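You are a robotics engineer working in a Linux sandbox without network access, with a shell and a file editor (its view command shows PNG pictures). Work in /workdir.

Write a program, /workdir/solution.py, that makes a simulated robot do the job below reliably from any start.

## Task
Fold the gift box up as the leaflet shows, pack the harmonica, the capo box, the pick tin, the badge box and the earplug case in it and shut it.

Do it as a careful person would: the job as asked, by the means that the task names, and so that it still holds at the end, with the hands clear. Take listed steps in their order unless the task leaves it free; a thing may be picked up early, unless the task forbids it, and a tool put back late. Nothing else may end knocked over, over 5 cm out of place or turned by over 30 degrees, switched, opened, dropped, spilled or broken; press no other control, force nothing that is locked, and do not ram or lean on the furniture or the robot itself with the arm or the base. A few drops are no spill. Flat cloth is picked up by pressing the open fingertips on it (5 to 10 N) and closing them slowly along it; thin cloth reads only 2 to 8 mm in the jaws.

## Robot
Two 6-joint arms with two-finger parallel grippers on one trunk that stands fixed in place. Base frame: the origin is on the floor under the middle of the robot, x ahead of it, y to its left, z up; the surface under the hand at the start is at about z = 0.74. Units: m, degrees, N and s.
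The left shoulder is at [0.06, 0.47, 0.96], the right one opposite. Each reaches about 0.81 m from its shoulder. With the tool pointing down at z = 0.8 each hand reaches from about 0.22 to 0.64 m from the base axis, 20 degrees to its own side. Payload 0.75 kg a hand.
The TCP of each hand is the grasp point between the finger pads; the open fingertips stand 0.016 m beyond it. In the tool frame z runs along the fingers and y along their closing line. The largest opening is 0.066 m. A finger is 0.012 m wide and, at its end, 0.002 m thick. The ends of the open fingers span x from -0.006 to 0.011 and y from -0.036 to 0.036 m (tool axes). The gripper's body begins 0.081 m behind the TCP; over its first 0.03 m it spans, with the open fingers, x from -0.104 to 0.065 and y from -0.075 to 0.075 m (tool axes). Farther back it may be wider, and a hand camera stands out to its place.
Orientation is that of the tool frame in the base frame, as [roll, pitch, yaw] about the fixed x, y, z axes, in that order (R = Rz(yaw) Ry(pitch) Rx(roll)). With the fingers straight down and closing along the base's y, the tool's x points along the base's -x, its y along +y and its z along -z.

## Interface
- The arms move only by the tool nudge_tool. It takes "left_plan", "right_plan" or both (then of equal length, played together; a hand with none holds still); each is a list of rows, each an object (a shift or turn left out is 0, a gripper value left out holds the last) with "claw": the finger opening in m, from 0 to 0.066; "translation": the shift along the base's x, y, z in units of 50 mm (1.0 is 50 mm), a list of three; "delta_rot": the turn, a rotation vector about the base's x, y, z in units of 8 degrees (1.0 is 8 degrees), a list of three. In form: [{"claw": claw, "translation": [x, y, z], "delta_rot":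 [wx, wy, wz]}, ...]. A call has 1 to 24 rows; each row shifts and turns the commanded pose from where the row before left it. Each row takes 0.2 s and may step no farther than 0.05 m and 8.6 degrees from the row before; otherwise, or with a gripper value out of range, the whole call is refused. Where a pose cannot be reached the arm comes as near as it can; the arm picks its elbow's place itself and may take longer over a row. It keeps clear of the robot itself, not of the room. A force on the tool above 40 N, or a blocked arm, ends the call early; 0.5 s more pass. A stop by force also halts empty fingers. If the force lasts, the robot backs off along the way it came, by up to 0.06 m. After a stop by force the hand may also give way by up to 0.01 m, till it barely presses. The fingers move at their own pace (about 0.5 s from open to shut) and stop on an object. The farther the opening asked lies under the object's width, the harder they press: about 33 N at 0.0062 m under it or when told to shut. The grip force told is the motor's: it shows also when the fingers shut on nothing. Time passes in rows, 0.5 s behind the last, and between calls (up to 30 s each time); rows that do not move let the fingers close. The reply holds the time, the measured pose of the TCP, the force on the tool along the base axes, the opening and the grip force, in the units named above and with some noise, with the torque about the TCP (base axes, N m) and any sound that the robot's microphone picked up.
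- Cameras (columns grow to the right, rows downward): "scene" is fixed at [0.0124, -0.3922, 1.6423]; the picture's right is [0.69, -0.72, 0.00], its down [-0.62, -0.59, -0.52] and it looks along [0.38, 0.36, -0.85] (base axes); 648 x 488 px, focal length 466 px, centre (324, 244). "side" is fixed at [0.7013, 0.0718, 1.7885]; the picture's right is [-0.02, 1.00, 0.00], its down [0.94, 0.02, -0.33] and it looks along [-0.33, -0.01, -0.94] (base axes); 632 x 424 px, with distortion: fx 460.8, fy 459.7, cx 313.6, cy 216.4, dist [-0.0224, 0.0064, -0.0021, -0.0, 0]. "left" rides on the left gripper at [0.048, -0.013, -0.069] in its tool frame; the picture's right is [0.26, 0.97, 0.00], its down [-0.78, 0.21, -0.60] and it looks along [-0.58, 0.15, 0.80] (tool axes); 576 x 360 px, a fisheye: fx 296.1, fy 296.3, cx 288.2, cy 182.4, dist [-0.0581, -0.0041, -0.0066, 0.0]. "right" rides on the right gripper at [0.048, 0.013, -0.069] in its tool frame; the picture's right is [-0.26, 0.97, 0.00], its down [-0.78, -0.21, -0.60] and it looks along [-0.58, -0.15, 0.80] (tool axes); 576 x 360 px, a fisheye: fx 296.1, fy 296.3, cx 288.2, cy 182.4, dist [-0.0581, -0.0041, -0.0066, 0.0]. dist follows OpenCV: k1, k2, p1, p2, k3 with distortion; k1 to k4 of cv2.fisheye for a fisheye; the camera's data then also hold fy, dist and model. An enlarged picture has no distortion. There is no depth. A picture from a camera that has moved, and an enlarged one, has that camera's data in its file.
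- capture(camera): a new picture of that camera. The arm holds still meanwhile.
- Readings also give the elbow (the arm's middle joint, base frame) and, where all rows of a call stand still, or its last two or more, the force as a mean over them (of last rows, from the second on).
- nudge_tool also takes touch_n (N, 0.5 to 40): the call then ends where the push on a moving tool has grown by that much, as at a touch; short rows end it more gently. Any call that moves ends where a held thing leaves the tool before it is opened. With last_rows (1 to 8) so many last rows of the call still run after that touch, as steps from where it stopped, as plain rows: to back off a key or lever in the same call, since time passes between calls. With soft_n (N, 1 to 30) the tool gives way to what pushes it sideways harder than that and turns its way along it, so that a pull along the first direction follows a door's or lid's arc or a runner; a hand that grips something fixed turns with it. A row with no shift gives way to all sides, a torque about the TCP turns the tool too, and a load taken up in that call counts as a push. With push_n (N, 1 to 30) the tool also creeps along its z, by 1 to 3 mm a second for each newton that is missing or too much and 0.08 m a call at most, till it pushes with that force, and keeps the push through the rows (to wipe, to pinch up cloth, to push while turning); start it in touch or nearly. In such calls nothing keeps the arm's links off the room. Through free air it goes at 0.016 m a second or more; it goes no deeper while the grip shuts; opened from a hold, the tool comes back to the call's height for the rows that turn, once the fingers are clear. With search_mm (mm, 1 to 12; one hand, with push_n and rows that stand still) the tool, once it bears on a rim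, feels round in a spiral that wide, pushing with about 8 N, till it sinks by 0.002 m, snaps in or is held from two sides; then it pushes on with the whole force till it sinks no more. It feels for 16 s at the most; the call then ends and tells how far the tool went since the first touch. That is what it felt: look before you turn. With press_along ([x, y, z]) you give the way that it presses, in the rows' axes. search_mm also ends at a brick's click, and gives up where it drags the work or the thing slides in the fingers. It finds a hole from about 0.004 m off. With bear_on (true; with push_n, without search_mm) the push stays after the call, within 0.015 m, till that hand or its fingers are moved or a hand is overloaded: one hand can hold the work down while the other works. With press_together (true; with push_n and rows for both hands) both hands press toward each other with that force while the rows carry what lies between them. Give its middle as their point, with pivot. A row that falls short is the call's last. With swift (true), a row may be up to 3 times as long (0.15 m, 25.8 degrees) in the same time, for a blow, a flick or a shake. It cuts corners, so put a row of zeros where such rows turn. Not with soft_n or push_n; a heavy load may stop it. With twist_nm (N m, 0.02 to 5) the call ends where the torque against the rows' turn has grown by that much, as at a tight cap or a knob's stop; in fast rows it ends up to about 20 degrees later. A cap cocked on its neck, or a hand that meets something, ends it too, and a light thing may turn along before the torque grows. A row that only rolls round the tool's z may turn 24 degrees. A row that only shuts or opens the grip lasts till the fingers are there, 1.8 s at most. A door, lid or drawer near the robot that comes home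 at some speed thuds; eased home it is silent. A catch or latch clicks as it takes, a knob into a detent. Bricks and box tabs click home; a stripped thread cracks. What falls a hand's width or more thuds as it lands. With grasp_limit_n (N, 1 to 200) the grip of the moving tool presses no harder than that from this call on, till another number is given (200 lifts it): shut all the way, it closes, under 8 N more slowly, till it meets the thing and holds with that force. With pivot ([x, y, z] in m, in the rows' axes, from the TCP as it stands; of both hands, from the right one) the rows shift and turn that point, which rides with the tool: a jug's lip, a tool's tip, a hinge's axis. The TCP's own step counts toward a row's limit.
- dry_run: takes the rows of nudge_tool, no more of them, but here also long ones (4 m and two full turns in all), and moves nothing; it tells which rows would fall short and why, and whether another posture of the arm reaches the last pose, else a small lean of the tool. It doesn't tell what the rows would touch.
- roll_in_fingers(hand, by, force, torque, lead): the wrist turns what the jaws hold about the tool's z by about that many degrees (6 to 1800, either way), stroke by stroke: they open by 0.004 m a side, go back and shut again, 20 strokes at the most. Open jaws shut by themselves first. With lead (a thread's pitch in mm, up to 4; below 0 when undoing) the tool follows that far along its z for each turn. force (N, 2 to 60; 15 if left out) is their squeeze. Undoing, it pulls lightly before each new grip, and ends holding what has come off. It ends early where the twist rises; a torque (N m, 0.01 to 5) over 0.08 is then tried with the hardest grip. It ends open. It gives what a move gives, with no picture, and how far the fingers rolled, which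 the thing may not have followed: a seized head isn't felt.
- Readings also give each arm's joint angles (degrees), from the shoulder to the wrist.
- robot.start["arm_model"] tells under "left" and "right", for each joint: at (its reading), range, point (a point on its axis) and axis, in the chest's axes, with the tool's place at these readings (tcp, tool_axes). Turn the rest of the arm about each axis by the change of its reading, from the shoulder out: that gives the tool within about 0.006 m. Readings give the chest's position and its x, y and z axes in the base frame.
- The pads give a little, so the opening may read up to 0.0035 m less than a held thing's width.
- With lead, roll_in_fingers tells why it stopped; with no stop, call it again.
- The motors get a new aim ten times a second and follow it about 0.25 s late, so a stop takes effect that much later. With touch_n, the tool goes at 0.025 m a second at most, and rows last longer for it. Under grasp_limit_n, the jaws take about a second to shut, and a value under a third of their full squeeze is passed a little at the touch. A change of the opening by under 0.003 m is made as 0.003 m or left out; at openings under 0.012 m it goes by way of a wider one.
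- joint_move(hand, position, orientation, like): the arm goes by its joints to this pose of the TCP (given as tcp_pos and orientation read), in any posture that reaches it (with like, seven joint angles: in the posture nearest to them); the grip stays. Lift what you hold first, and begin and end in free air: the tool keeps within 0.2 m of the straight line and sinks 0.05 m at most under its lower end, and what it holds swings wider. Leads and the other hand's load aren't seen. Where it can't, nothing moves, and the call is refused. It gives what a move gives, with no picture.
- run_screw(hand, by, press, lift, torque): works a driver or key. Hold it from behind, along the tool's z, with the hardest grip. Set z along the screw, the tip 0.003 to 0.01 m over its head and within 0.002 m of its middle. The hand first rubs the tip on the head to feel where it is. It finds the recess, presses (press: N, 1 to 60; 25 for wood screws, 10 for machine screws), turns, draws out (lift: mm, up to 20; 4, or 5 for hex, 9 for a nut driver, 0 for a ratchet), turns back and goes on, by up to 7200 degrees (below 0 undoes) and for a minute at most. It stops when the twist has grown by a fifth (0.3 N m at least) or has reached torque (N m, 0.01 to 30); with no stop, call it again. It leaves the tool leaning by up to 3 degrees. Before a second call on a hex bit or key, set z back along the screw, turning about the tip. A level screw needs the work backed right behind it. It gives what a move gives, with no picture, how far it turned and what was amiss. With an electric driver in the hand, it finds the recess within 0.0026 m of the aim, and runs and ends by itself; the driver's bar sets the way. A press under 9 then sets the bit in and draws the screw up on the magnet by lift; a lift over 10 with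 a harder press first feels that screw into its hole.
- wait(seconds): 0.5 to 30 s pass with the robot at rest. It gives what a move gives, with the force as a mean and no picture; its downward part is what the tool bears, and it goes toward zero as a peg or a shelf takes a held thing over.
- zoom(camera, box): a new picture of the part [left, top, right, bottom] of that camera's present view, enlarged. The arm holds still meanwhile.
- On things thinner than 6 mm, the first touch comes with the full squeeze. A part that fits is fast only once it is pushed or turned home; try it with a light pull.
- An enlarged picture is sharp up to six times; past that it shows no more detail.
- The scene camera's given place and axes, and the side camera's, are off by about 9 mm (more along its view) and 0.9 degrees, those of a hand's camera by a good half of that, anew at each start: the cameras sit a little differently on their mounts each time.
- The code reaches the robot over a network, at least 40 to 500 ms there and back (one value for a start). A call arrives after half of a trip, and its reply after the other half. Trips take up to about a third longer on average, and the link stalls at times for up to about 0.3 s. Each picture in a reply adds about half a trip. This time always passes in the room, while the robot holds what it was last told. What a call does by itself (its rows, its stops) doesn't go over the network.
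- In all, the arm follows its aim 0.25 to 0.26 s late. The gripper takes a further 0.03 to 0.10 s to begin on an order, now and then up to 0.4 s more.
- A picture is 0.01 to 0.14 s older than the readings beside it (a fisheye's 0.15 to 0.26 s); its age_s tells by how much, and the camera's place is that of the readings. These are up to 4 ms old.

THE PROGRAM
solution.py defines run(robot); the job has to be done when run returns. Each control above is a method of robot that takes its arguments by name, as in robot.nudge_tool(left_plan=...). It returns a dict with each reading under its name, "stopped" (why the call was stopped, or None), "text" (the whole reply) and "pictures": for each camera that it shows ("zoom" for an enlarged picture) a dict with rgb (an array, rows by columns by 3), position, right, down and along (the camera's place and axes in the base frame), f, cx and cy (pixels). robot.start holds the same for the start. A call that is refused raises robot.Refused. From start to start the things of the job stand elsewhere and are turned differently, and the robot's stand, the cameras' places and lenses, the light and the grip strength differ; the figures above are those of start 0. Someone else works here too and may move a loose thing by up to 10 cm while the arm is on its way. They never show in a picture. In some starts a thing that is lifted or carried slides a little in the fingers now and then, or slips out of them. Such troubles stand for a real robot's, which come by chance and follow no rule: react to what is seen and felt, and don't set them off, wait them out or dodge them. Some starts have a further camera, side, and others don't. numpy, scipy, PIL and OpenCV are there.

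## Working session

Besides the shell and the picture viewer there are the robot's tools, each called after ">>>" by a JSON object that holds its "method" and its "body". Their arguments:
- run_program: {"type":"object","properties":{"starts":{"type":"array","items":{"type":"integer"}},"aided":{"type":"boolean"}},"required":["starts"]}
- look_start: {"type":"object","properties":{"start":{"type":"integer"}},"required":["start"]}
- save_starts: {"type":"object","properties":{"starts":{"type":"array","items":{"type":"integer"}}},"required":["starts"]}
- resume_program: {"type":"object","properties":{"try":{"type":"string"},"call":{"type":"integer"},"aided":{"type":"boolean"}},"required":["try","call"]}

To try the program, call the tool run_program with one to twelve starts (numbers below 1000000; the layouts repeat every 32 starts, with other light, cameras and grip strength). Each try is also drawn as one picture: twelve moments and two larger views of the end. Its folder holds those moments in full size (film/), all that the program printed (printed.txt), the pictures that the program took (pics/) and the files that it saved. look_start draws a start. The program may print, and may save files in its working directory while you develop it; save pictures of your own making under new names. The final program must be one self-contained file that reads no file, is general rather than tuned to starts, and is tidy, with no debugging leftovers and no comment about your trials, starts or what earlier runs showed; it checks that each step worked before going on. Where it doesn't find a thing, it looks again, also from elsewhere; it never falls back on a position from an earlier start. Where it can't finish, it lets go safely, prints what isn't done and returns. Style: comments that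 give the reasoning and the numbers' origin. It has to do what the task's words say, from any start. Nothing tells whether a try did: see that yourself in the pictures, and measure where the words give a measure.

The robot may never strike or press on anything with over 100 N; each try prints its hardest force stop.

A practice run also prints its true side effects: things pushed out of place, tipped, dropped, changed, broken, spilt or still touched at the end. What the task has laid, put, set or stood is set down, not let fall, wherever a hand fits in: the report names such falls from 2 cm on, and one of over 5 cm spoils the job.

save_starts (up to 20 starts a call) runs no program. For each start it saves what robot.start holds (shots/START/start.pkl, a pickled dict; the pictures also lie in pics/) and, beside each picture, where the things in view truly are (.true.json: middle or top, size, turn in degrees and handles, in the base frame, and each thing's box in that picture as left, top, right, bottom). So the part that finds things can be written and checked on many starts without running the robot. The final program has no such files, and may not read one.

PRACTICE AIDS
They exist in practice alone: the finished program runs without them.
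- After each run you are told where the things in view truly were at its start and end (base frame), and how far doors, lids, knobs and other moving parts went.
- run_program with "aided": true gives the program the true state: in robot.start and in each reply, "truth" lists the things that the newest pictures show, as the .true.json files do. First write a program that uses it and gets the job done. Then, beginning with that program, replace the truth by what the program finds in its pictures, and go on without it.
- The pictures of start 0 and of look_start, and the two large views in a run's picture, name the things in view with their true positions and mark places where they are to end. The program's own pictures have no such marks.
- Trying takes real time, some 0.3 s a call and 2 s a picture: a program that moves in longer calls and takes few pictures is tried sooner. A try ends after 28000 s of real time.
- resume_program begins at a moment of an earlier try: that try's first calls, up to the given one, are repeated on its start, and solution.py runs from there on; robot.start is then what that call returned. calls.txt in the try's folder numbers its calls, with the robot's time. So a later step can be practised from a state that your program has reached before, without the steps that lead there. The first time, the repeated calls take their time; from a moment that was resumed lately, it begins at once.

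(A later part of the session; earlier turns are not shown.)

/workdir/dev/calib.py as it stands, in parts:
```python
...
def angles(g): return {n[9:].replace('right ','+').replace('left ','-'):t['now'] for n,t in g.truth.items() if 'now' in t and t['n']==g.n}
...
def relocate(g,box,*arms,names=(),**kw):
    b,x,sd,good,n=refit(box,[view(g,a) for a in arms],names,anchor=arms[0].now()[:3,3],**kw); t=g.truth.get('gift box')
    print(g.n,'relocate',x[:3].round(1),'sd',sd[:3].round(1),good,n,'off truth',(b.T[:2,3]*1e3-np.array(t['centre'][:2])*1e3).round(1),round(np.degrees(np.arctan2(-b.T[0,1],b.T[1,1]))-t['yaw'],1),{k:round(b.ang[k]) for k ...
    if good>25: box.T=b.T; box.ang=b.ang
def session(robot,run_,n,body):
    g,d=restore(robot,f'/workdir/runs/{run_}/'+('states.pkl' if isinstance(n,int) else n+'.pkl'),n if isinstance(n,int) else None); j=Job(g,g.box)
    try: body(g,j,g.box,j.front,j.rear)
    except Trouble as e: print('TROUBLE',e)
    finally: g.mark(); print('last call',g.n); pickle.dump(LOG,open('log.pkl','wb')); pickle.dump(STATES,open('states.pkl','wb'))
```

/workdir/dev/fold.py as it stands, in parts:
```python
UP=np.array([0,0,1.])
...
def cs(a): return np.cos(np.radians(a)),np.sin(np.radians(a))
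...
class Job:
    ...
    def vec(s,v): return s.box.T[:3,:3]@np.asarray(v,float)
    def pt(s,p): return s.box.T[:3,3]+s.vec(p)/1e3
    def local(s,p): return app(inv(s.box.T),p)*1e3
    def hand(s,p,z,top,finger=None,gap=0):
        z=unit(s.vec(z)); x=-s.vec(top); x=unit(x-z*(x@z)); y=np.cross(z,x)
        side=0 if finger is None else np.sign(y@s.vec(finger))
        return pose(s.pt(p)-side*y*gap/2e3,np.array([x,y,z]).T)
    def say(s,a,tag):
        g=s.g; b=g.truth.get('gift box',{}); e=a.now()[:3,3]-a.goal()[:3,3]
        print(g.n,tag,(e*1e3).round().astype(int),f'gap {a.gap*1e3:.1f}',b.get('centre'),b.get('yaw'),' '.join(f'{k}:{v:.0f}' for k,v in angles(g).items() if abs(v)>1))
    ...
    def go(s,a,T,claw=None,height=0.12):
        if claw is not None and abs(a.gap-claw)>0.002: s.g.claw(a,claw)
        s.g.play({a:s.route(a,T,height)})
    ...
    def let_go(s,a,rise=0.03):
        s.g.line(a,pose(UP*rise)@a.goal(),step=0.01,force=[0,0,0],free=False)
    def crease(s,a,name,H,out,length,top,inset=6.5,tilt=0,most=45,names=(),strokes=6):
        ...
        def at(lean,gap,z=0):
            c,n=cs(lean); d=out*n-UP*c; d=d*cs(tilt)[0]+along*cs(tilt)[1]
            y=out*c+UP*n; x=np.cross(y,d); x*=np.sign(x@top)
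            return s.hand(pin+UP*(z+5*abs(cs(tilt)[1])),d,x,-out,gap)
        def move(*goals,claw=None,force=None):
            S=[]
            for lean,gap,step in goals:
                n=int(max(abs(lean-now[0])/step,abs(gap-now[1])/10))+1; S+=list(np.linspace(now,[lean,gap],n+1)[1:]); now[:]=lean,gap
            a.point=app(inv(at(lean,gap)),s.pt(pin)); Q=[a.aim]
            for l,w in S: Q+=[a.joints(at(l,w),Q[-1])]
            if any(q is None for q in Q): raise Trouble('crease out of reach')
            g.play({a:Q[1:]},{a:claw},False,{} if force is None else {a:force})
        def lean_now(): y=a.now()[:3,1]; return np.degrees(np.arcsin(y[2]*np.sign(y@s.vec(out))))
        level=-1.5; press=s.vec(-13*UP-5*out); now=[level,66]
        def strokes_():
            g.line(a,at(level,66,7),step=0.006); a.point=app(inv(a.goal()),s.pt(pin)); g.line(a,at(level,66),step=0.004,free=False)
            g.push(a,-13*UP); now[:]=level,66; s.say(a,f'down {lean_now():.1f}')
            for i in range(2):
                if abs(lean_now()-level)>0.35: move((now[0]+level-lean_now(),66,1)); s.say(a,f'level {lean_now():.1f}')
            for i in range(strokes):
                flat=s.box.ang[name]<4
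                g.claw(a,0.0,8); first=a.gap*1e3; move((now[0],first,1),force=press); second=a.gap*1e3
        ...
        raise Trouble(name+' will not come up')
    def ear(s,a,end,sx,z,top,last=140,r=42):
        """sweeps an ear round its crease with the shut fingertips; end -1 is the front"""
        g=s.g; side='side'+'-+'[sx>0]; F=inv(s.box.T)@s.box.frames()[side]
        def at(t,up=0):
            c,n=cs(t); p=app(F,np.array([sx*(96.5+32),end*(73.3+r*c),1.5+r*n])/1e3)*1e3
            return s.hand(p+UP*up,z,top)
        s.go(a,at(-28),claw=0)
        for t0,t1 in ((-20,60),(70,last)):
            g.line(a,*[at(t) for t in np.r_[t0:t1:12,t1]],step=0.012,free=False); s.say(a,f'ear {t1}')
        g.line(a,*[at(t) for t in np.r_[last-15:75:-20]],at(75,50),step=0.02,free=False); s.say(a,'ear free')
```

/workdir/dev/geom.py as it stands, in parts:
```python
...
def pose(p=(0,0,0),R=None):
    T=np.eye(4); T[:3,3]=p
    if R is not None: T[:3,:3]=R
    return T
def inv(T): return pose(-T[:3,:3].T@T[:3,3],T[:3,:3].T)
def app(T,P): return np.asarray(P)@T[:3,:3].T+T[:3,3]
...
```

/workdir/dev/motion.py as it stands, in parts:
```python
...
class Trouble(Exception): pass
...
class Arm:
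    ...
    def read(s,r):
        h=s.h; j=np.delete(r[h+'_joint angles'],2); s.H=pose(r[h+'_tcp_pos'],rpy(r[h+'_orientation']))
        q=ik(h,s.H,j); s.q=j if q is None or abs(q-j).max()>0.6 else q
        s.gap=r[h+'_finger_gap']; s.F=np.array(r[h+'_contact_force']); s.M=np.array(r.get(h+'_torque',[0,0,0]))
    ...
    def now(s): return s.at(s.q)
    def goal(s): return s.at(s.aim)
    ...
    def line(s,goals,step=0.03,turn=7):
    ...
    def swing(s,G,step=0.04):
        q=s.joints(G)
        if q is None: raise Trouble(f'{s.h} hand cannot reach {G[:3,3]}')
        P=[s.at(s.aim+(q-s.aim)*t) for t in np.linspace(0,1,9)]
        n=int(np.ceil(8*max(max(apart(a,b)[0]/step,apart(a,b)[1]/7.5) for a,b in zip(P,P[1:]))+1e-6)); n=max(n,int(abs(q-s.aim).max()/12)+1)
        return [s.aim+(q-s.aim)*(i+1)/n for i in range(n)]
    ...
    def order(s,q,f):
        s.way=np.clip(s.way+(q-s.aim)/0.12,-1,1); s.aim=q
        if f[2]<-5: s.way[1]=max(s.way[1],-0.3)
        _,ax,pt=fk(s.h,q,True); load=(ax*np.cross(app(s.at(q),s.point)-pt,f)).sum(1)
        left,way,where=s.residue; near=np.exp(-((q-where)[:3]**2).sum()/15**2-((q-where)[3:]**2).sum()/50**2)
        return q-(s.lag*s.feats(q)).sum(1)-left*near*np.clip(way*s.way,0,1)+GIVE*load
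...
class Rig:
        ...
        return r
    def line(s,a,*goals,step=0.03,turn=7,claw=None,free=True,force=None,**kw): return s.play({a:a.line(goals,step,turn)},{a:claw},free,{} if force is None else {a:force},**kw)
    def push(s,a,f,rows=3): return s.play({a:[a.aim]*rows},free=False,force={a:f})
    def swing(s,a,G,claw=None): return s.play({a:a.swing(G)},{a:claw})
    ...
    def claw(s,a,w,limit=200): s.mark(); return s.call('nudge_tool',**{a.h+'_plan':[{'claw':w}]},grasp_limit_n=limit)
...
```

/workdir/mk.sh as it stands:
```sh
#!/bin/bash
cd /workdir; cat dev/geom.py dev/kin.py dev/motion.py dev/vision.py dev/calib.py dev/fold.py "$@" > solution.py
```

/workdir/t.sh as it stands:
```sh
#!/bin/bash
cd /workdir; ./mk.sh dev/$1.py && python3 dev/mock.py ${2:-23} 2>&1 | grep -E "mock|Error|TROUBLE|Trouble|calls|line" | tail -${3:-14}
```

>>> {"method": "resume_program", "body": {"try": "008_start23", "call": 46, "aided": true}}

```text
start 23: the program ran to its end; ended at 135 s after 39 calls; force stops 0; side effects: none; picture: runs/028_start23/film.png
truly, at the start (base frame, m): gift box middle [0.388, -0.06, 0.741], turned -4.0 degrees; harmonica middle [0.428, -0.369, 0.75], turned -20.0 degrees; gift box inside top [0.388, -0.059, 0.743], turned -4.0 degrees; capo box middle [0.598, -0.346, 0.75], turned 98.0 degrees; pick tin middle [0.325, -0.477, 0.749], turned 149.0 degrees; badge box middle [0.291, 0.298, 0.749], turned 172.0 degrees; earplug case middle [0.473, 0.441, 0.75], turned -24.0 degrees; gift box inner wall middle [0.375, -0.222, 0.741], turned to -0.0 degrees (shut 90.0, open 0.0); gift box wall top middle [0.378, -0.193, 0.741], turned to -0.0 degrees (shut 90.0, open 0.0); gift box front wall middle [0.38, -0.163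, 0.741], turned to -0.0 degrees (shut 90.0, open 0.0); gift box right front ear middle [0.503, -0.172, 0.741], turned to -0.0 degrees (shut 90.0, open 0.0); gift box left front ear middle [0.257, -0.153, 0.741], turned to -0.0 degrees (shut 90.0, open 0.0); gift box left back ear middle [0.273, 0.051, 0.741], turned to 0.0 degrees (shut 90.0, open 0.0); gift box left lid wing middle [0.291, 0.152, 0.741], turned to 0.0 degrees (shut 90.0, open 0.0); gift box left side middle [0.265, -0.051, 0.741], turned to 0.0 degrees (shut 90.0, open 0.0); gift box back wall middle [0.395, 0.043, 0.741], turned to -0.0 degrees (shut 90.0, open 0.0)
truly, at the end (base frame, m): gift box middle [0.368, -0.064, 0.742], turned -6.0 degrees; harmonica middle [0.428, -0.369, 0.75], turned -20.0 degrees; gift box inside top [0.368, -0.062, 0.743], turned -6.0 degrees; capo box middle [0.598, -0.346, 0.75], turned 98.0 degrees; pick tin middle [0.325, -0.477, 0.749], turned 149.0 degrees; badge box middle [0.291, 0.298, 0.749], turned 172.0 degrees; earplug case middle [0.473, 0.441, 0.75], turned -24.0 degrees; gift box left side middle [0.246, -0.05, 0.746], turned to 9.3 degrees (shut 90.0, open 0.0); gift box left front ear middle [0.235, -0.152, 0.746], turned to -0.0 degrees (shut 90.0, open 0.0); gift box left back ear middle [0.257, 0.052, 0.746], turned to 0.0 degrees (shut 90.0, open 0.0); gift box front wall middle [0.357, -0.166, 0.742], turned to 0.0 degrees (shut 90.0, open 0.0); gift box wall top middle [0.354, -0.196, 0.742], turned to -0.0 degrees (shut 90.0, open 0.0); gift box back wall middle [0.379, 0.039, 0.742], turned to -0.0 degrees (shut 90.0, open 0.0); gift box inner wall middle [0.351, -0.225, 0.742], turned to -0.0 degrees (shut 90.0, open 0.0); gift box left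 lid wing middle [0.279, 0.152, 0.742], turned to 0.0 degrees (shut 90.0, open 0.0); gift box right side middle [0.491, -0.077, 0.742], turned to 0.0 degrees (shut 90.0, open 0.0)
truly, parts that move: gift box inner wall turns from 90 (shut) to 0 (open) degrees: -0 at the start, -0 to -0 on the way, -0 at the end; gift box wall top turns from 90 (shut) to 0 (open) degrees: -0 at the start, -0 to -0 on the way, -0 at the end; gift box front wall turns from 90 (shut) to 0 (open) degrees: -0 at the start, -0 to -0 on the way, 0 at the end; gift box right front ear turns from 90 (shut) to 0 (open) degrees: -0 at the start, -0 to -0 on the way, 0 at the end; gift box left front ear turns from 90 (shut) to 0 (open) degrees: -0 at the start, -0 to -0 on the way, -0 at the end; gift box left back ear turns from 90 (shut) to 0 (open) degrees: 0 at the start, 0 to 0 on the way, 0 at the end; gift box left lid wing turns from 90 (shut) to 0 (open) degrees: 0 at the start, 0 to 0 on the way, 0 at the end; gift box left side turns from 90 (shut) to 0 (open) degrees: 0 at the start, 0 to 11 on the way, 9.3 at the end
49 relocate [0.1 1.5 0. ] sd [0.8 1.1 0.3] 164 164 off truth [ 1.8 -1.8] -0.3 {}
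52 down -1.7 [2 4 2] gap 66.0 [0.388, -0.06, 0.741] -4.0 
55 pinch 61.0 61.0 lean [ 7  1 -1] gap 44.0 [0.386, -0.061, 0.741] -4.0 -side:5
57 raised [ 2  1 -1] gap 65.8 [0.391, -0.061, 0.742] -4.0 -side:5
60 relocate [ 3.6 -0.8  0.4] sd [0.8 1.1 0.3] 155 156 off truth [ 2.2 -1.4] 0.1 {'side-': 4}
63 down -1.6 [1 0 2] gap 65.2 [0.391, -0.061, 0.741] -4.0 -side:5
66 pinch 59.2 57.2 lean [ 7 -2 -7] gap 29.6 [0.399, -0.06, 0.741] -4.0 -side:11
67 clamp [-1  2  1] gap 0.0 [0.399, -0.06, 0.742] -4.0 -side:10
70 raised [0 1 0] gap 65.6 [0.368, -0.064, 0.742] -6.0 -side:9
73 relocate [-22.5  -3.2  -2.3] sd [0.8 1.1 0.3] 144 144 off truth [ 2.4 -1.5] -0.2 {'side-': 9}
76 !! ["right hand out of reach, approached as far as the arm can: row 1 (row 1: the arm would meet the robot's body; "]
78 raised [-4  3  1] gap 65.6 [0.368, -0.064, 0.742] -6.0 -side:9
81 relocate [-0.3  0.6 -0.1] sd [0.8 1.1 0.3] 158 161 off truth [ 2.  -0.8] -0.3 {'side-': 9}
83 !! ["right hand out of reach, approached as far as the arm can: row 2 (row 2: the arm would meet the robot's body; "]
85 raised [6 3 2] gap 65.6 [0.368, -0.064, 0.742] -6.0 -side:9
TROUBLE side- will not come up
last call 85
```

```bash
cd /workdir && python3 - <<'E'
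f=open('dev/fold.py').read()
a=f.index("        level=-1.5;"); b=f.index("    def ear(")
f=f[:a]+'''        level=-1.7; now=[level,66]; N=15
        def grip(): return g.last[a.h+'_grasp_force']
        def strokes_():
            g.line(a,at(level,66,7),step=0.006); a.point=app(inv(a.goal()),s.pt(pin)); g.line(a,at(level,66),step=0.004,free=False)
            g.push(a,-N*UP); now[:]=level,66; s.say(a,f'down {lean_now():.1f}')
            for i in range(2):
                if abs(lean_now()-level)>0.35: move((now[0]+level-lean_now(),66,1)); s.say(a,f'level {lean_now():.1f}')
            for i in range(strokes):
                flat=s.box.ang[name]<8
                if flat: move((now[0],length-2.5,1),(now[0],length-2.5,1),claw=(length-4)/1e3,grasp_limit_n=200)
                else: g.claw(a,0.0,8); move((now[0],a.gap*1e3,1))
                first=a.gap*1e3; force=grip()
                if first>12: move((45,first,4.7))
                s.say(a,f'pinch {first:.1f} {force:.1f} {grip():.1f} lean')
                if a.gap<0.02:
                    move((most,3,5),force=-8*UP); s.say(a,'clamp'); clamped=0.0012<a.gap<0.006; move((-10,3,6),force=-3*UP); return clamped
                if flat and grip()<3: return
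                s.box.ang[name]=20
                g.push(a,-3*UP,2); move((level,66,5),claw=0.066); g.push(a,-N*UP,2)
        for attempt in range(4):
            s.go(a,at(level,66,28),claw=0.066); relocate(g,s.box,a,names=[*names,name][:len(names)+(attempt>0)])
            try: clamped=strokes_()
            except Trouble: clamped=False
            g.line(a,pose(UP*0.008)@a.goal(),step=0.003,force=[0,0,0],claw=0.03 if clamped else None,free=False); s.let_go(a,0.07); s.say(a,'raised')
            if clamped: s.box.ang[name]=68; return
        raise Trouble(name+' will not come up')
'''+f[b:]
f=f.replace("def move(*goals,claw=None,force=None):","def move(*goals,claw=None,force=None,**kw):").replace("{} if force is None else {a:force})\n        def lean_now","{} if force is None else {a:force},**kw)\n        def lean_now")
open('dev/fold.py','w').write(f)
E
./t.sh e13 23 3
```

```text
   ## mock call 90 {'rbar-platform': 15}
TROUBLE side- will not come up
calls 47 time 59.50000000000001
```

>>> {"method": "resume_program", "body": {"try": "008_start23", "call": 46, "aided": true}}

```text
start 23: the program ran to its end; ended at 203 s after 84 calls; force stops 0; side effects: none; picture: runs/029_start23/film.png
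truly, at the start (base frame, m): gift box middle [0.388, -0.06, 0.741], turned -4.0 degrees; harmonica middle [0.428, -0.369, 0.75], turned -20.0 degrees; gift box inside top [0.388, -0.059, 0.743], turned -4.0 degrees; capo box middle [0.598, -0.346, 0.75], turned 98.0 degrees; pick tin middle [0.325, -0.477, 0.749], turned 149.0 degrees; badge box middle [0.291, 0.298, 0.749], turned 172.0 degrees; earplug case middle [0.473, 0.441, 0.75], turned -24.0 degrees; gift box inner wall middle [0.375, -0.222, 0.741], turned to -0.0 degrees (shut 90.0, open 0.0); gift box wall top middle [0.378, -0.193, 0.741], turned to -0.0 degrees (shut 90.0, open 0.0); gift box front wall middle [0.38, -0.163, 0.741], turned to -0.0 degrees (shut 90.0, open 0.0); gift box right front ear middle [0.503, -0.172, 0.741], turned to -0.0 degrees (shut 90.0, open 0.0); gift box left front ear middle [0.257, -0.153, 0.741], turned to -0.0 degrees (shut 90.0, open 0.0); gift box left back ear middle [0.273, 0.051, 0.741], turned to 0.0 degrees (shut 90.0, open 0.0); gift box left lid wing middle [0.291, 0.152, 0.741], turned to 0.0 degrees (shut 90.0, open 0.0); gift box left side middle [0.265, -0.051, 0.741], turned to 0.0 degrees (shut 90.0, open 0.0); gift box back wall middle [0.395, 0.043, 0.741], turned to -0.0 degrees (shut 90.0, open 0.0)
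truly, at the end (base frame, m): gift box middle [0.373, -0.061, 0.742], turned -5.0 degrees; harmonica middle [0.428, -0.369, 0.75], turned -20.0 degrees; gift box inside top [0.373, -0.059, 0.743], turned -5.0 degrees; capo box middle [0.598, -0.346, 0.75], turned 98.0 degrees; pick tin middle [0.325, -0.477, 0.749], turned 149.0 degrees; badge box middle [0.291, 0.298, 0.749], turned 172.0 degrees; earplug case middle [0.473, 0.441, 0.75], turned -24.0 degrees; gift box right side middle [0.495, -0.072, 0.742], turned to 0.0 degrees (shut 90.0, open 0.0); gift box right front ear middle [0.486, -0.174, 0.742], turned to 0.4 degrees (shut 90.0, open 0.0); gift box front wall middle [0.364, -0.164, 0.742], turned to 0.1 degrees (shut 90.0, open 0.0); gift box right back ear middle [0.504, 0.03, 0.742], turned to 0.5 degrees (shut 90.0, open 0.0); gift box wall top middle [0.361, -0.194, 0.742], turned to -0.1 degrees (shut 90.0, open 0.0); gift box inner wall middle [0.358, -0.223, 0.742], turned to -0.0 degrees (shut 90.0, open 0.0); gift box back wall middle [0.382, 0.042, 0.742], turned to -0.0 degrees (shut 90.0, open 0.0); gift box left side middle [0.267, -0.052, 0.766], turned to 69.2 degrees (shut 90.0, open 0.0); gift box left front ear middle [0.258, -0.154, 0.766], turned to 0.2 degrees (shut 90.0, open 0.0)
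truly, parts that move: gift box inner wall turns from 90 (shut) to 0 (open) degrees: -0 at the start, -0 to -0 on the way, -0 at the end; gift box wall top turns from 90 (shut) to 0 (open) degrees: -0 at the start, -0.1 to -0 on the way, -0.1 at the end; gift box front wall turns from 90 (shut) to 0 (open) degrees: -0 at the start, -0 to 0.2 on the way, 0.1 at the end; gift box right front ear turns from 90 (shut) to 0 (open) degrees: -0 at the start, -0 to 0.4 on the way, 0.4 at the end; gift box left front ear turns from 90 (shut) to 0 (open) degrees: -0 at the start, -0 to 0.2 on the way, 0.2 at the end; gift box left back ear turns from 90 (shut) to 0 (open) degrees: 0 at the start, 0 to 0 on the way, 0 at the end; gift box left lid wing turns from 90 (shut) to 0 (open) degrees: 0 at the start, 0 to 0 on the way, 0 at the end; gift box left side turns from 90 (shut) to 0 (open) degrees: 0 at the start, 0 to 127.8 on the way, 69.2 at the end
49 relocate [0.1 1.6 0. ] sd [0.8 1.1 0.3] 161 161 off truth [ 1.8 -1.7] -0.3 {}
52 down -2.1 [2 4 2] gap 66.0 [0.388, -0.06, 0.741] -4.0 
53 level -2.0 [2 3 2] gap 66.0 [0.388, -0.06, 0.741] -4.0 
55 pinch 51.2 5.2 0.1 lean [-3  3  0] gap 46.4 [0.39, -0.06, 0.742] -4.0 -side:5
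57 raised [0 1 0] gap 49.0 [0.392, -0.06, 0.742] -3.0 -side:5
61 relocate [ 3.8 -0.3  0.8] sd [0.8 1.1 0.3] 158 158 off truth [ 1.4 -1.8] -0.4 {'side-': 4}
64 down -2.0 [1 0 1] gap 66.0 [0.392, -0.06, 0.741] -3.0 -side:5
66 pinch 52.4 7.5 3.8 lean [-1  2  1] gap 49.8 [0.396, -0.058, 0.741] -3.0 -side:52
72 pinch 45.4 6.6 7.6 lean [-2  3  2] gap 45.2 [0.397, -0.055, 0.741] -4.0 -side:67
78 pinch 27.6 1.1 7.7 lean [ 2  0 -6] gap 3.6 [0.39, -0.057, 0.741] -4.0 -side:126
79 clamp [-1  4  2] gap 3.2 [0.395, -0.054, 0.741] -4.0 -side:128
82 raised [-1  2 -1] gap 30.4 [0.4, -0.055, 0.742] -3.0 -side:70
85 relocate [9.6 2.3 0.1] sd [1.  0.7 0.3] 228 230 off truth [ 3.  -4.5] -0.4 {'side-': 71}
88 relocate [-1.  -0.5 -0.1] sd [1.  1.3 0.3] 136 136 off truth [ 1.9 -5.3] -0.5 {'side-': 71}
91 down -1.3 [ 3 -1  0] gap 65.8 [0.4, -0.055, 0.742] -3.0 -side:70
92 level -1.8 [ 3 -1  0] gap 65.2 [0.4, -0.055, 0.742] -3.0 -side:70
94 pinch 50.4 3.0 0.0 lean [ 2 -1  0] gap 47.2 [0.397, -0.056, 0.742] -4.0 -side:70
96 raised [ 2  0 -1] gap 49.2 [0.394, -0.058, 0.742] -3.0 -side:70
100 relocate [-6.9 -2.8  0.2] sd [0.9 1.4 0.3] 133 133 off truth [ 1.  -5.3] -0.3 {'side-': 71, 'side+': 0}
103 down -1.7 [-1 -2  0] gap 66.0 [0.394, -0.058, 0.742] -3.0 -side:70
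105 pinch 50.6 4.1 0.1 lean [2 0 0] gap 47.2 [0.39, -0.056, 0.742] -4.0 -side:69
107 raised [ 1  0 -1] gap 49.0 [0.388, -0.058, 0.742] -4.0 -side:69
111 relocate [-6.1  0.4 -0.5] sd [1.  1.5 0.3] 135 135 off truth [ 0.9 -5. ] 0.3 {'side-': 71, 'side+': 0}
114 down -1.3 [-1  0  1] gap 66.0 [0.388, -0.058, 0.742] -4.0 -side:69
115 level -2.0 [-1  1  0] gap 66.0 [0.388, -0.058, 0.742] -4.0 -side:69
117 pinch 50.4 4.0 0.2 lean [0 0 0] gap 47.2 [0.383, -0.057, 0.742] -5.0 -side:69
119 raised [ 1  2 -1] gap 49.0 [0.38, -0.059, 0.742] -4.0 -side:69
123 relocate [-7.5 -0.9 -0.6] sd [0.9 1.3 0.3] 134 134 off truth [ 1.3 -5. ] -0.3 {'side-': 71, 'side+': 1}
126 down -1.5 [0 2 0] gap 66.0 [0.38, -0.059, 0.742] -4.0 -side:69
128 pinch 50.0 2.6 0.0 lean [1 0 0] gap 47.0 [0.374, -0.06, 0.742] -5.0 -side:69
130 raised [0 2 0] gap 49.0 [0.373, -0.061, 0.742] -5.0 -side:69
TROUBLE side+ will not come up
last call 130
```

```bash
cd /workdir && cat > dev/e14.py <<'E'
def body(g,j,box,F,B):
    a=F; out=np.array([1.,0,0]); pin=np.array([88,-40,2.5]); tilt=8; along=np.cross(UP,out)
    def at(lean,gap,z=0):
        c,n=cs(lean); d=out*n-UP*c; d=d*cs(tilt)[0]+along*cs(tilt)[1]; y=out*c+UP*n; x=np.cross(y,d); x*=np.sign(x[1])
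        return j.hand(pin+UP*(z+0.7),d,x,-out,gap)
    def rep(tag):
        T=a.now(); sg=np.sign(T[:3,1]@j.vec(out)); A,B=[j.local(app(T,[0,k*sg*a.gap/2,0])) for k in (-1,1)]
        print(g.n,tag,f'gap {a.gap*1e3:.1f} grip {g.last["right_grasp_force"]:.1f} A',A.round(1),'B',B.round(1),'F',a.F.round(),a.M.round(1),g.truth['gift box']['centre'][:2],angles(g).get('+side'))
    for lean,N in ((-0.7,15),(-1.7,15),(-0.7,22)):
        j.go(a,at(lean,66,28),claw=0.066,height=0.06); relocate(g,box,a,names=['side-'])
        g.line(a,at(lean,66,7),step=0.006); a.point=app(inv(a.goal()),j.pt(pin)); g.line(a,at(lean,66),step=0.004,free=False)
        g.push(a,-N*UP); rep(f'down {lean} {N}')
        for w,S in ((0.045,8),(None,0),(0.045,11),(0.045,14),(0.045,18)):
            if w: g.claw(a,w,S)
            else: g.line(a,at(lean,a.gap*1e3),free=False)
            rep(S)
            if a.gap<0.052: break
        j.let_go(a,0.02); g.claw(a,0.066)
def run(robot): session(robot,'029_start23',85,body)
E
./t.sh e14 23 3
```

```text
calls 27 time 22.8
```

>>> {"method": "resume_program", "body": {"try": "029_start23", "call": 85, "aided": true}}

```text
start 23: the program ran to its end; ended at 189 s after 36 calls; force stops 0; side effects: none; picture: runs/030_start23/film.png
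truly, at the start (base frame, m): gift box middle [0.388, -0.06, 0.741], turned -4.0 degrees; harmonica middle [0.428, -0.369, 0.75], turned -20.0 degrees; gift box inside top [0.388, -0.059, 0.743], turned -4.0 degrees; capo box middle [0.598, -0.346, 0.75], turned 98.0 degrees; pick tin middle [0.325, -0.477, 0.749], turned 149.0 degrees; badge box middle [0.291, 0.298, 0.749], turned 172.0 degrees; earplug case middle [0.473, 0.441, 0.75], turned -24.0 degrees; gift box inner wall middle [0.375, -0.222, 0.741], turned to -0.0 degrees (shut 90.0, open 0.0); gift box wall top middle [0.378, -0.193, 0.741], turned to -0.0 degrees (shut 90.0, open 0.0); gift box front wall middle [0.38, -0.163, 0.741], turned to -0.0 degrees (shut 90.0, open 0.0); gift box right front ear middle [0.503, -0.172, 0.741], turned to -0.0 degrees (shut 90.0, open 0.0); gift box left front ear middle [0.257, -0.153, 0.741], turned to -0.0 degrees (shut 90.0, open 0.0); gift box left back ear middle [0.273, 0.051, 0.741], turned to 0.0 degrees (shut 90.0, open 0.0); gift box left lid wing middle [0.291, 0.152, 0.741], turned to 0.0 degrees (shut 90.0, open 0.0); gift box left side middle [0.265, -0.051, 0.741], turned to 0.0 degrees (shut 90.0, open 0.0); gift box back wall middle [0.395, 0.043, 0.741], turned to -0.0 degrees (shut 90.0, open 0.0)
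truly, at the end (base frame, m): gift box middle [0.383, -0.053, 0.742], turned -6.0 degrees; harmonica middle [0.428, -0.369, 0.75], turned -20.0 degrees; gift box inside top [0.383, -0.052, 0.743], turned -6.0 degrees; capo box middle [0.598, -0.346, 0.75], turned 98.0 degrees; pick tin middle [0.325, -0.477, 0.749], turned 149.0 degrees; badge box middle [0.291, 0.298, 0.749], turned 172.0 degrees; earplug case middle [0.473, 0.441, 0.75], turned -24.0 degrees; gift box right side middle [0.505, -0.066, 0.742], turned to -0.0 degrees (shut 90.0, open 0.0); gift box right front ear middle [0.494, -0.168, 0.742], turned to 0.2 degrees (shut 90.0, open 0.0); gift box right back ear middle [0.516, 0.036, 0.742], turned to 0.1 degrees (shut 90.0, open 0.0); gift box front wall middle [0.372, -0.156, 0.742], turned to 0.0 degrees (shut 90.0, open 0.0); gift box wall top middle [0.369, -0.186, 0.742], turned to -0.0 degrees (shut 90.0, open 0.0); gift box inner wall middle [0.366, -0.215, 0.742], turned to 0.0 degrees (shut 90.0, open 0.0); gift box back wall middle [0.394, 0.049, 0.742], turned to -0.0 degrees (shut 90.0, open 0.0); gift box left side middle [0.278, -0.042, 0.766], turned to 69.4 degrees (shut 90.0, open 0.0); gift box left front ear middle [0.267, -0.144, 0.766], turned to 0.2 degrees (shut 90.0, open 0.0)
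truly, parts that move: gift box inner wall turns from 90 (shut) to 0 (open) degrees: -0 at the start, -0 to -0 on the way, 0 at the end; gift box wall top turns from 90 (shut) to 0 (open) degrees: -0 at the start, -0 to -0 on the way, -0 at the end; gift box front wall turns from 90 (shut) to 0 (open) degrees: -0 at the start, -0 to 0.2 on the way, 0 at the end; gift box right front ear turns from 90 (shut) to 0 (open) degrees: -0 at the start, -0 to 0.2 on the way, 0.2 at the end; gift box left front ear turns from 90 (shut) to 0 (open) degrees: -0 at the start, -0 to 0.2 on the way, 0.2 at the end; gift box left back ear turns from 90 (shut) to 0 (open) degrees: 0 at the start, 0 to 0 on the way, 0 at the end; gift box left lid wing turns from 90 (shut) to 0 (open) degrees: 0 at the start, 0 to 0 on the way, 0 at the end; gift box left side turns from 90 (shut) to 0 (open) degrees: 0 at the start, 0 to 127.8 on the way, 69.4 at the end
88 relocate [-1.4 -1.5 -0.1] sd [1.  1.3 0.3] 135 135 off truth [ 1.6 -6.4] -0.4 {'side-': 71}
91 down -0.7 15 gap 66.0 grip 0.7 A [ 88.3 -41.1   3.1] B [154.2 -41.1   2.3] F [16. 10. 18.] [-0.5  1.1  0.2] [0.4, -0.055] 0.1
92 8 gap 61.2 grip 6.9 A [ 88.9 -40.9   3.4] B [150.1 -40.8   2.5] F [-0.  0. 19.] [-0.3  0.9  0.1] [0.401, -0.055] 0.1
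93 0 gap 61.2 grip 6.9 A [ 88.9 -40.9   3.6] B [150.1 -41.    2.7] F [12.  8. 12.] [-0.2  0.6  0.1] [0.401, -0.055] 0.1
94 11 gap 61.0 grip 10.2 A [ 88.9 -40.9   3.6] B [149.9 -41.    3. ] F [19. 13. 11.] [-0.3  0.8  0.1] [0.401, -0.055] 0.1
95 14 gap 45.8 grip 1.7 A [ 97.9 -41.2   3.7] B [143.7 -41.    3.5] F [5. 2. 7.] [ 0.  -0.2 -0. ] [0.399, -0.055] -0.0
100 relocate [-2.7  0.4 -0.5] sd [1.  1.4 0.3] 137 137 off truth [ 0.8 -5.2] 0.1 {'side-': 71}
103 down -1.7 15 gap 66.0 grip 1.7 A [ 87.  -41.7   3.4] B [153.  -41.9   1.1] F [14.  7. 20.] [-0.6  1.2  0.3] [0.398, -0.056] 0.0
104 8 gap 62.8 grip 6.7 A [ 87.5 -41.7   3.4] B [150.3 -41.7   1. ] F [ 6.  2. 20.] [-0.6  1.1  0.3] [0.398, -0.055] 0.0
105 0 gap 62.8 grip 7.0 A [ 87.5 -41.8   3.5] B [150.2 -41.8   1.2] F [15.  6. 11.] [-0.3  0.9  0.3] [0.398, -0.055] 0.2
106 11 gap 62.4 grip 9.1 A [ 87.7 -41.8   3.6] B [150.  -41.8   1.3] F [3. 1. 9.] [-0.3  0.4  0. ] [0.398, -0.055] 0.2
107 14 gap 46.8 grip 4.0 A [ 96.8 -41.4   3.3] B [143.6 -41.4   1.9] F [19. 12. 10.] [-0.5  0.7  0.1] [0.392, -0.054] -0.0
112 relocate [-10.8   2.5  -1.5] sd [1.  1.4 0.3] 136 136 off truth [ 1.  -5.8] -0.4 {'side-': 71}
115 down -0.7 22 gap 66.0 grip 0.2 A [ 85.5 -40.3   3.3] B [151.5 -40.5   2.4] F [15.  9. 26.] [-0.4  1.4  0.2] [0.387, -0.053] 0.0
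116 8 gap 64.0 grip 6.3 A [ 85.9 -40.3   3.4] B [149.9 -40.4   2.5] F [ 7.  5. 26.] [-0.4  1.3  0.2] [0.387, -0.053] 0.0
117 0 gap 64.0 grip 5.8 A [ 85.9 -40.3   3.6] B [149.9 -40.4   2.8] F [-3. -3. 14.] [0.2 0.3 0. ] [0.387, -0.053] 0.0
118 11 gap 64.0 grip 9.4 A [ 85.8 -40.2   3.6] B [149.8 -40.4   3. ] F [14.  8. 15.] [-0.3  1.   0.1] [0.387, -0.053] 0.0
119 14 gap 45.6 grip 2.5 A [ 95.9 -41.1   3.6] B [141.5 -40.9   3.5] F [-6. -4. 13.] [-0.1  0.  -0.1] [0.386, -0.052] -0.0
last call 121
```

```bash
cd /workdir && sed -n 90,96p runs/030_start23/calls.txt; python3 - <<'E'
m=open('dev/motion.py').read()
m=m.replace("if f[2]<-5: s.way[1]=max(s.way[1],-0.3)","if f[2]<-5: s.way[1]=1")
open('dev/motion.py','w').write(m)
f=open('dev/fold.py').read()
a=f.index("        level=-1.7;"); b=f.index("        for attempt in range(4):\n            s.go(a,at(level")
f=f[:a]+'''        level=-1.9; now=[level,66]; N=14
        def grip(): return g.last[a.h+'_grasp_force']
        def strokes_():
            g.line(a,at(level,66,7),step=0.006); a.point=app(inv(a.goal()),s.pt(pin)); g.line(a,at(level,66),step=0.004,free=False)
            g.push(a,-N*UP); now[:]=level,66; s.say(a,f'down {lean_now():.1f}')
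            for i in range(2):
                if abs(lean_now()-level)>0.35: move((now[0]+level-lean_now(),66,1)); s.say(a,f'level {lean_now():.1f}')
            for i in range(strokes):
                flat=s.box.ang[name]<4
                g.claw(a,0.04 if flat else 0,8); first=a.gap*1e3; move((now[0],first,1)); second=a.gap*1e3
                if second>12: move((22 if flat else 45,second,4.8))
                s.say(a,f'pinch {first:.1f} {second:.1f} lean {a.F.round()}')
                if a.gap<0.02:
                    move((most,3,5),force=-8*UP); s.say(a,'clamp'); clamped=0.0012<a.gap<0.006; move((-10,3,6),force=-3*UP); return clamped
                if flat and a.gap*1e3<length-7: return
                s.box.ang[name]=6 if flat else 22
                g.push(a,-3*UP,2); move((level,66,5),claw=0.066); g.push(a,-N*UP,2)
'''+f[b:]
open('dev/fold.py','w').write(f)
E
cat > dev/e13.py <<'E'
def body(g,j,box,F,B):
    j.crease(F,'side+',(96.5,-40,0),(1,0,0),53,(0,1,0),tilt=8,names=['side-'])
    g.swing(F,j.hand((0,-100,130),(0,-0.1,-1),(0,1,0)),claw=0.066); relocate(g,box,F,names=['side-','side+'])
def run(robot): session(robot,'029_start23',85,body)
E
./t.sh e13 23 3
```

```text
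90 141.1 s nudge_tool
91 142.3 s nudge_tool
92 147.8 s nudge_tool
93 148.7 s nudge_tool
94 150.0 s nudge_tool
95 150.8 s nudge_tool
96 152.3 s nudge_tool
TROUBLE side+ will not come up
calls 55 time 58.50000000000001
```

>>> {"method": "resume_program", "body": {"try": "029_start23", "call": 85, "aided": true}}

```text
start 23: the program ran to its end; ended at 269 s after 74 calls; force stops 0; side effects: none; picture: runs/031_start23/film.png
truly, at the start (base frame, m): gift box middle [0.388, -0.06, 0.741], turned -4.0 degrees; harmonica middle [0.428, -0.369, 0.75], turned -20.0 degrees; gift box inside top [0.388, -0.059, 0.743], turned -4.0 degrees; capo box middle [0.598, -0.346, 0.75], turned 98.0 degrees; pick tin middle [0.325, -0.477, 0.749], turned 149.0 degrees; badge box middle [0.291, 0.298, 0.749], turned 172.0 degrees; earplug case middle [0.473, 0.441, 0.75], turned -24.0 degrees; gift box inner wall middle [0.375, -0.222, 0.741], turned to -0.0 degrees (shut 90.0, open 0.0); gift box wall top middle [0.378, -0.193, 0.741], turned to -0.0 degrees (shut 90.0, open 0.0); gift box front wall middle [0.38, -0.163, 0.741], turned to -0.0 degrees (shut 90.0, open 0.0); gift box right front ear middle [0.503, -0.172, 0.741], turned to -0.0 degrees (shut 90.0, open 0.0); gift box left front ear middle [0.257, -0.153, 0.741], turned to -0.0 degrees (shut 90.0, open 0.0); gift box left back ear middle [0.273, 0.051, 0.741], turned to 0.0 degrees (shut 90.0, open 0.0); gift box left lid wing middle [0.291, 0.152, 0.741], turned to 0.0 degrees (shut 90.0, open 0.0); gift box left side middle [0.265, -0.051, 0.741], turned to 0.0 degrees (shut 90.0, open 0.0); gift box back wall middle [0.395, 0.043, 0.741], turned to -0.0 degrees (shut 90.0, open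 0.0)
truly, at the end (base frame, m): gift box middle [0.388, -0.06, 0.742], turned -7.0 degrees; harmonica middle [0.428, -0.369, 0.75], turned -20.0 degrees; gift box inside top [0.388, -0.059, 0.743], turned -7.0 degrees; capo box middle [0.598, -0.346, 0.75], turned 98.0 degrees; pick tin middle [0.325, -0.477, 0.749], turned 149.0 degrees; badge box middle [0.291, 0.298, 0.749], turned 172.0 degrees; earplug case middle [0.473, 0.441, 0.75], turned -24.0 degrees; gift box front wall middle [0.375, -0.163, 0.742], turned to 0.2 degrees (shut 90.0, open 0.0); gift box wall top middle [0.371, -0.193, 0.742], turned to 0.3 degrees (shut 90.0, open 0.0); gift box right front ear middle [0.48, -0.175, 0.766], turned to 0.1 degrees (shut 90.0, open 0.0); gift box inner wall middle [0.368, -0.222, 0.742], turned to 0.3 degrees (shut 90.0, open 0.0); gift box left front ear middle [0.27, -0.149, 0.766], turned to 0.2 degrees (shut 90.0, open 0.0); gift box right side middle [0.493, -0.074, 0.766], turned to 69.2 degrees (shut 90.0, open 0.0); gift box left side middle [0.282, -0.047, 0.766], turned to 68.7 degrees (shut 90.0, open 0.0); gift box back wall middle [0.4, 0.042, 0.742], turned to -0.0 degrees (shut 90.0, open 0.0); gift box right back ear middle [0.505, 0.028, 0.766], turned to -0.0 degrees (shut 90.0, open 0.0)
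truly, parts that move: gift box inner wall turns from 90 (shut) to 0 (open) degrees: -0 at the start, -0 to 0.3 on the way, 0.3 at the end; gift box wall top turns from 90 (shut) to 0 (open) degrees: -0 at the start, -0 to 0.3 on the way, 0.3 at the end; gift box front wall turns from 90 (shut) to 0 (open) degrees: -0 at the start, -0 to 0.4 on the way, 0.2 at the end; gift box right front ear turns from 90 (shut) to 0 (open) degrees: -0 at the start, -0 to 0.2 on the way, 0.1 at the end; gift box left front ear turns from 90 (shut) to 0 (open) degrees: -0 at the start, -0 to 0.2 on the way, 0.2 at the end; gift box left back ear turns from 90 (shut) to 0 (open) degrees: 0 at the start, 0 to 0 on the way, 0 at the end; gift box left lid wing turns from 90 (shut) to 0 (open) degrees: 0 at the start, 0 to 0 on the way, 0 at the end; gift box left side turns from 90 (shut) to 0 (open) degrees: 0 at the start, 0 to 69.9 on the way, 68.7 at the end
88 relocate [-1.3 -0.8 -0. ] sd [1.  1.4 0.3] 136 136 off truth [ 1.7 -5.5] -0.4 {'side-': 71}
91 down -2.1 [ 0 -2  0] gap 66.0 [0.4, -0.055, 0.742] -3.0 -side:70
94 pinch 58.8 58.8 lean [ 4.  6. 19.] [-3  0 -2] gap 45.2 [0.403, -0.055, 0.742] -3.0 -side:70
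96 raised [-1  1 -1] gap 39.0 [0.404, -0.055, 0.742] -3.0 -side:70
100 relocate [ 3.3 -0.3  0.4] sd [1.  1.3 0.3] 139 139 off truth [ 1.1 -6. ] -0.0 {'side-': 71, 'side+': 0}
103 down -1.2 [2 1 1] gap 66.0 [0.404, -0.055, 0.742] -3.0 -side:70
104 level -2.3 [0 0 0] gap 65.6 [0.403, -0.056, 0.741] -3.0 -side:70
105 level -2.1 [0 0 0] gap 66.0 [0.402, -0.056, 0.742] -3.0 -side:70
108 pinch 57.2 57.0 lean [ 7.  8. 17.] [-3  2 -2] gap 40.8 [0.406, -0.056, 0.742] -3.0 -side:70 +side:4
110 raised [-1  1 -2] gap 41.2 [0.405, -0.056, 0.742] -3.0 -side:70 +side:4
114 relocate [ 1.6  0.3 -0.1] sd [1.  1.5 0.3] 125 127 off truth [ 1.8 -4.9] -0.1 {'side-': 71, 'side+': 4}
117 down -1.5 [2 1 1] gap 66.0 [0.406, -0.056, 0.742] -3.0 -side:70 +side:4
118 level -1.8 [1 1 1] gap 65.2 [0.405, -0.056, 0.742] -3.0 -side:70 +side:4
121 pinch 57.2 57.2 lean [10. 10. 17.] [1 2 1] gap 55.6 [0.405, -0.056, 0.741] -3.0 -side:70 +side:31
127 pinch 50.8 50.4 lean [ 9.  9. 13.] [1 2 2] gap 48.8 [0.401, -0.054, 0.741] -4.0 -side:70 +side:58
133 pinch 44.4 43.2 lean [ 8.  8. 12.] [0 3 2] gap 39.8 [0.402, -0.054, 0.741] -4.0 -side:70 +side:80
139 pinch 32.4 20.4 lean [ 9.  6. 13.] [ 2 -2 -1] gap 13.2 [0.407, -0.058, 0.741] -4.0 -side:69 +side:116
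140 clamp [ 7 -2  5] gap 13.2 [0.406, -0.058, 0.741] -5.0 -side:69 +side:117
143 raised [-2 -2 -4] gap 2.6 [0.402, -0.059, 0.783] -3.0 -side:69 +side:61
147 relocate [-7.9 -3.6 -2.3] sd [1.8 2.5 0.4] 64 64 off truth [ 1.8 -4.8] -0.4 {'side-': 71, 'side+': 22}
150 down -1.9 [0 0 0] gap 65.6 [0.397, -0.06, 0.742] -5.0 -side:69 +side:62
152 pinch 23.6 2.4 lean [22. 15. 12.] [4 1 1] gap 2.4 [0.407, -0.06, 0.742] -5.0 -side:69 +side:88
153 clamp [ 5 -3  2] gap 5.0 [0.399, -0.063, 0.742] -6.0 -side:69 +side:126
156 raised [ 0  0 -2] gap 29.6 [0.388, -0.06, 0.742] -7.0 -side:69 +side:69
159 relocate [-8.   0.  -1.7] sd [1.1 0.8 0.3] 209 210 off truth [ 2.5 -4.7] -0.1 {'side-': 70, 'side+': 70}
last call 159
```

```bash
cd /workdir && cat > dev/e14.py <<'E'
def body(g,j,box,F,B):
    a=F; out=np.array([1.,0,0]); pin=np.array([90,-40,2.5]); tilt=8; along=np.cross(UP,out)
    def at(lean,gap,z=0):
        c,n=cs(lean); d=out*n-UP*c; d=d*cs(tilt)[0]+along*cs(tilt)[1]; y=out*c+UP*n; x=np.cross(y,d); x*=np.sign(x[1])
        return j.hand(pin+UP*(z+0.7),d,x,-out,gap)
    def rep(tag):
        T=a.now(); sg=np.sign(T[:3,1]@j.vec(out)); A,B=[j.local(app(T,[0,k*sg*a.gap/2,0])) for k in (-1,1)]; th=angles(g).get('+side',0)
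        print(g.n,tag,f'gap {a.gap*1e3:.1f} grip {g.last["right_grasp_force"]:.1f} A',A.round(1),'B',B.round(1),'F',a.F.round(),g.truth['gift box']['centre'],th,f'edge-B {1.5+53.1*cs(th)[1]+1.5*cs(th)[0]-B[2]:.1f}')
    for S,N in ((8,14),(5,14)):
        lean=-1.9
        j.go(a,at(lean,66,28),claw=0.066,height=0.06); relocate(g,box,a,names=['side-'])
        g.line(a,at(lean,66,7),step=0.006); a.point=app(inv(a.goal()),j.pt(pin)); g.line(a,at(lean,66),step=0.004,free=False)
        g.push(a,-N*UP); rep(f'down {S} {N}'); g.claw(a,0.04,S); w=a.gap*1e3; rep('pinch')
        for l in (-1.9,1,4,7,7,7,10,13,16):
            g.line(a,at(l,w),free=False); rep(l)
            if a.gap<0.05: break
        j.let_go(a,0.02); g.claw(a,0.066)
def run(robot): session(robot,'029_start23',85,body)
E
./t.sh e14 23 3
```

```text
calls 20 time 17.0
```

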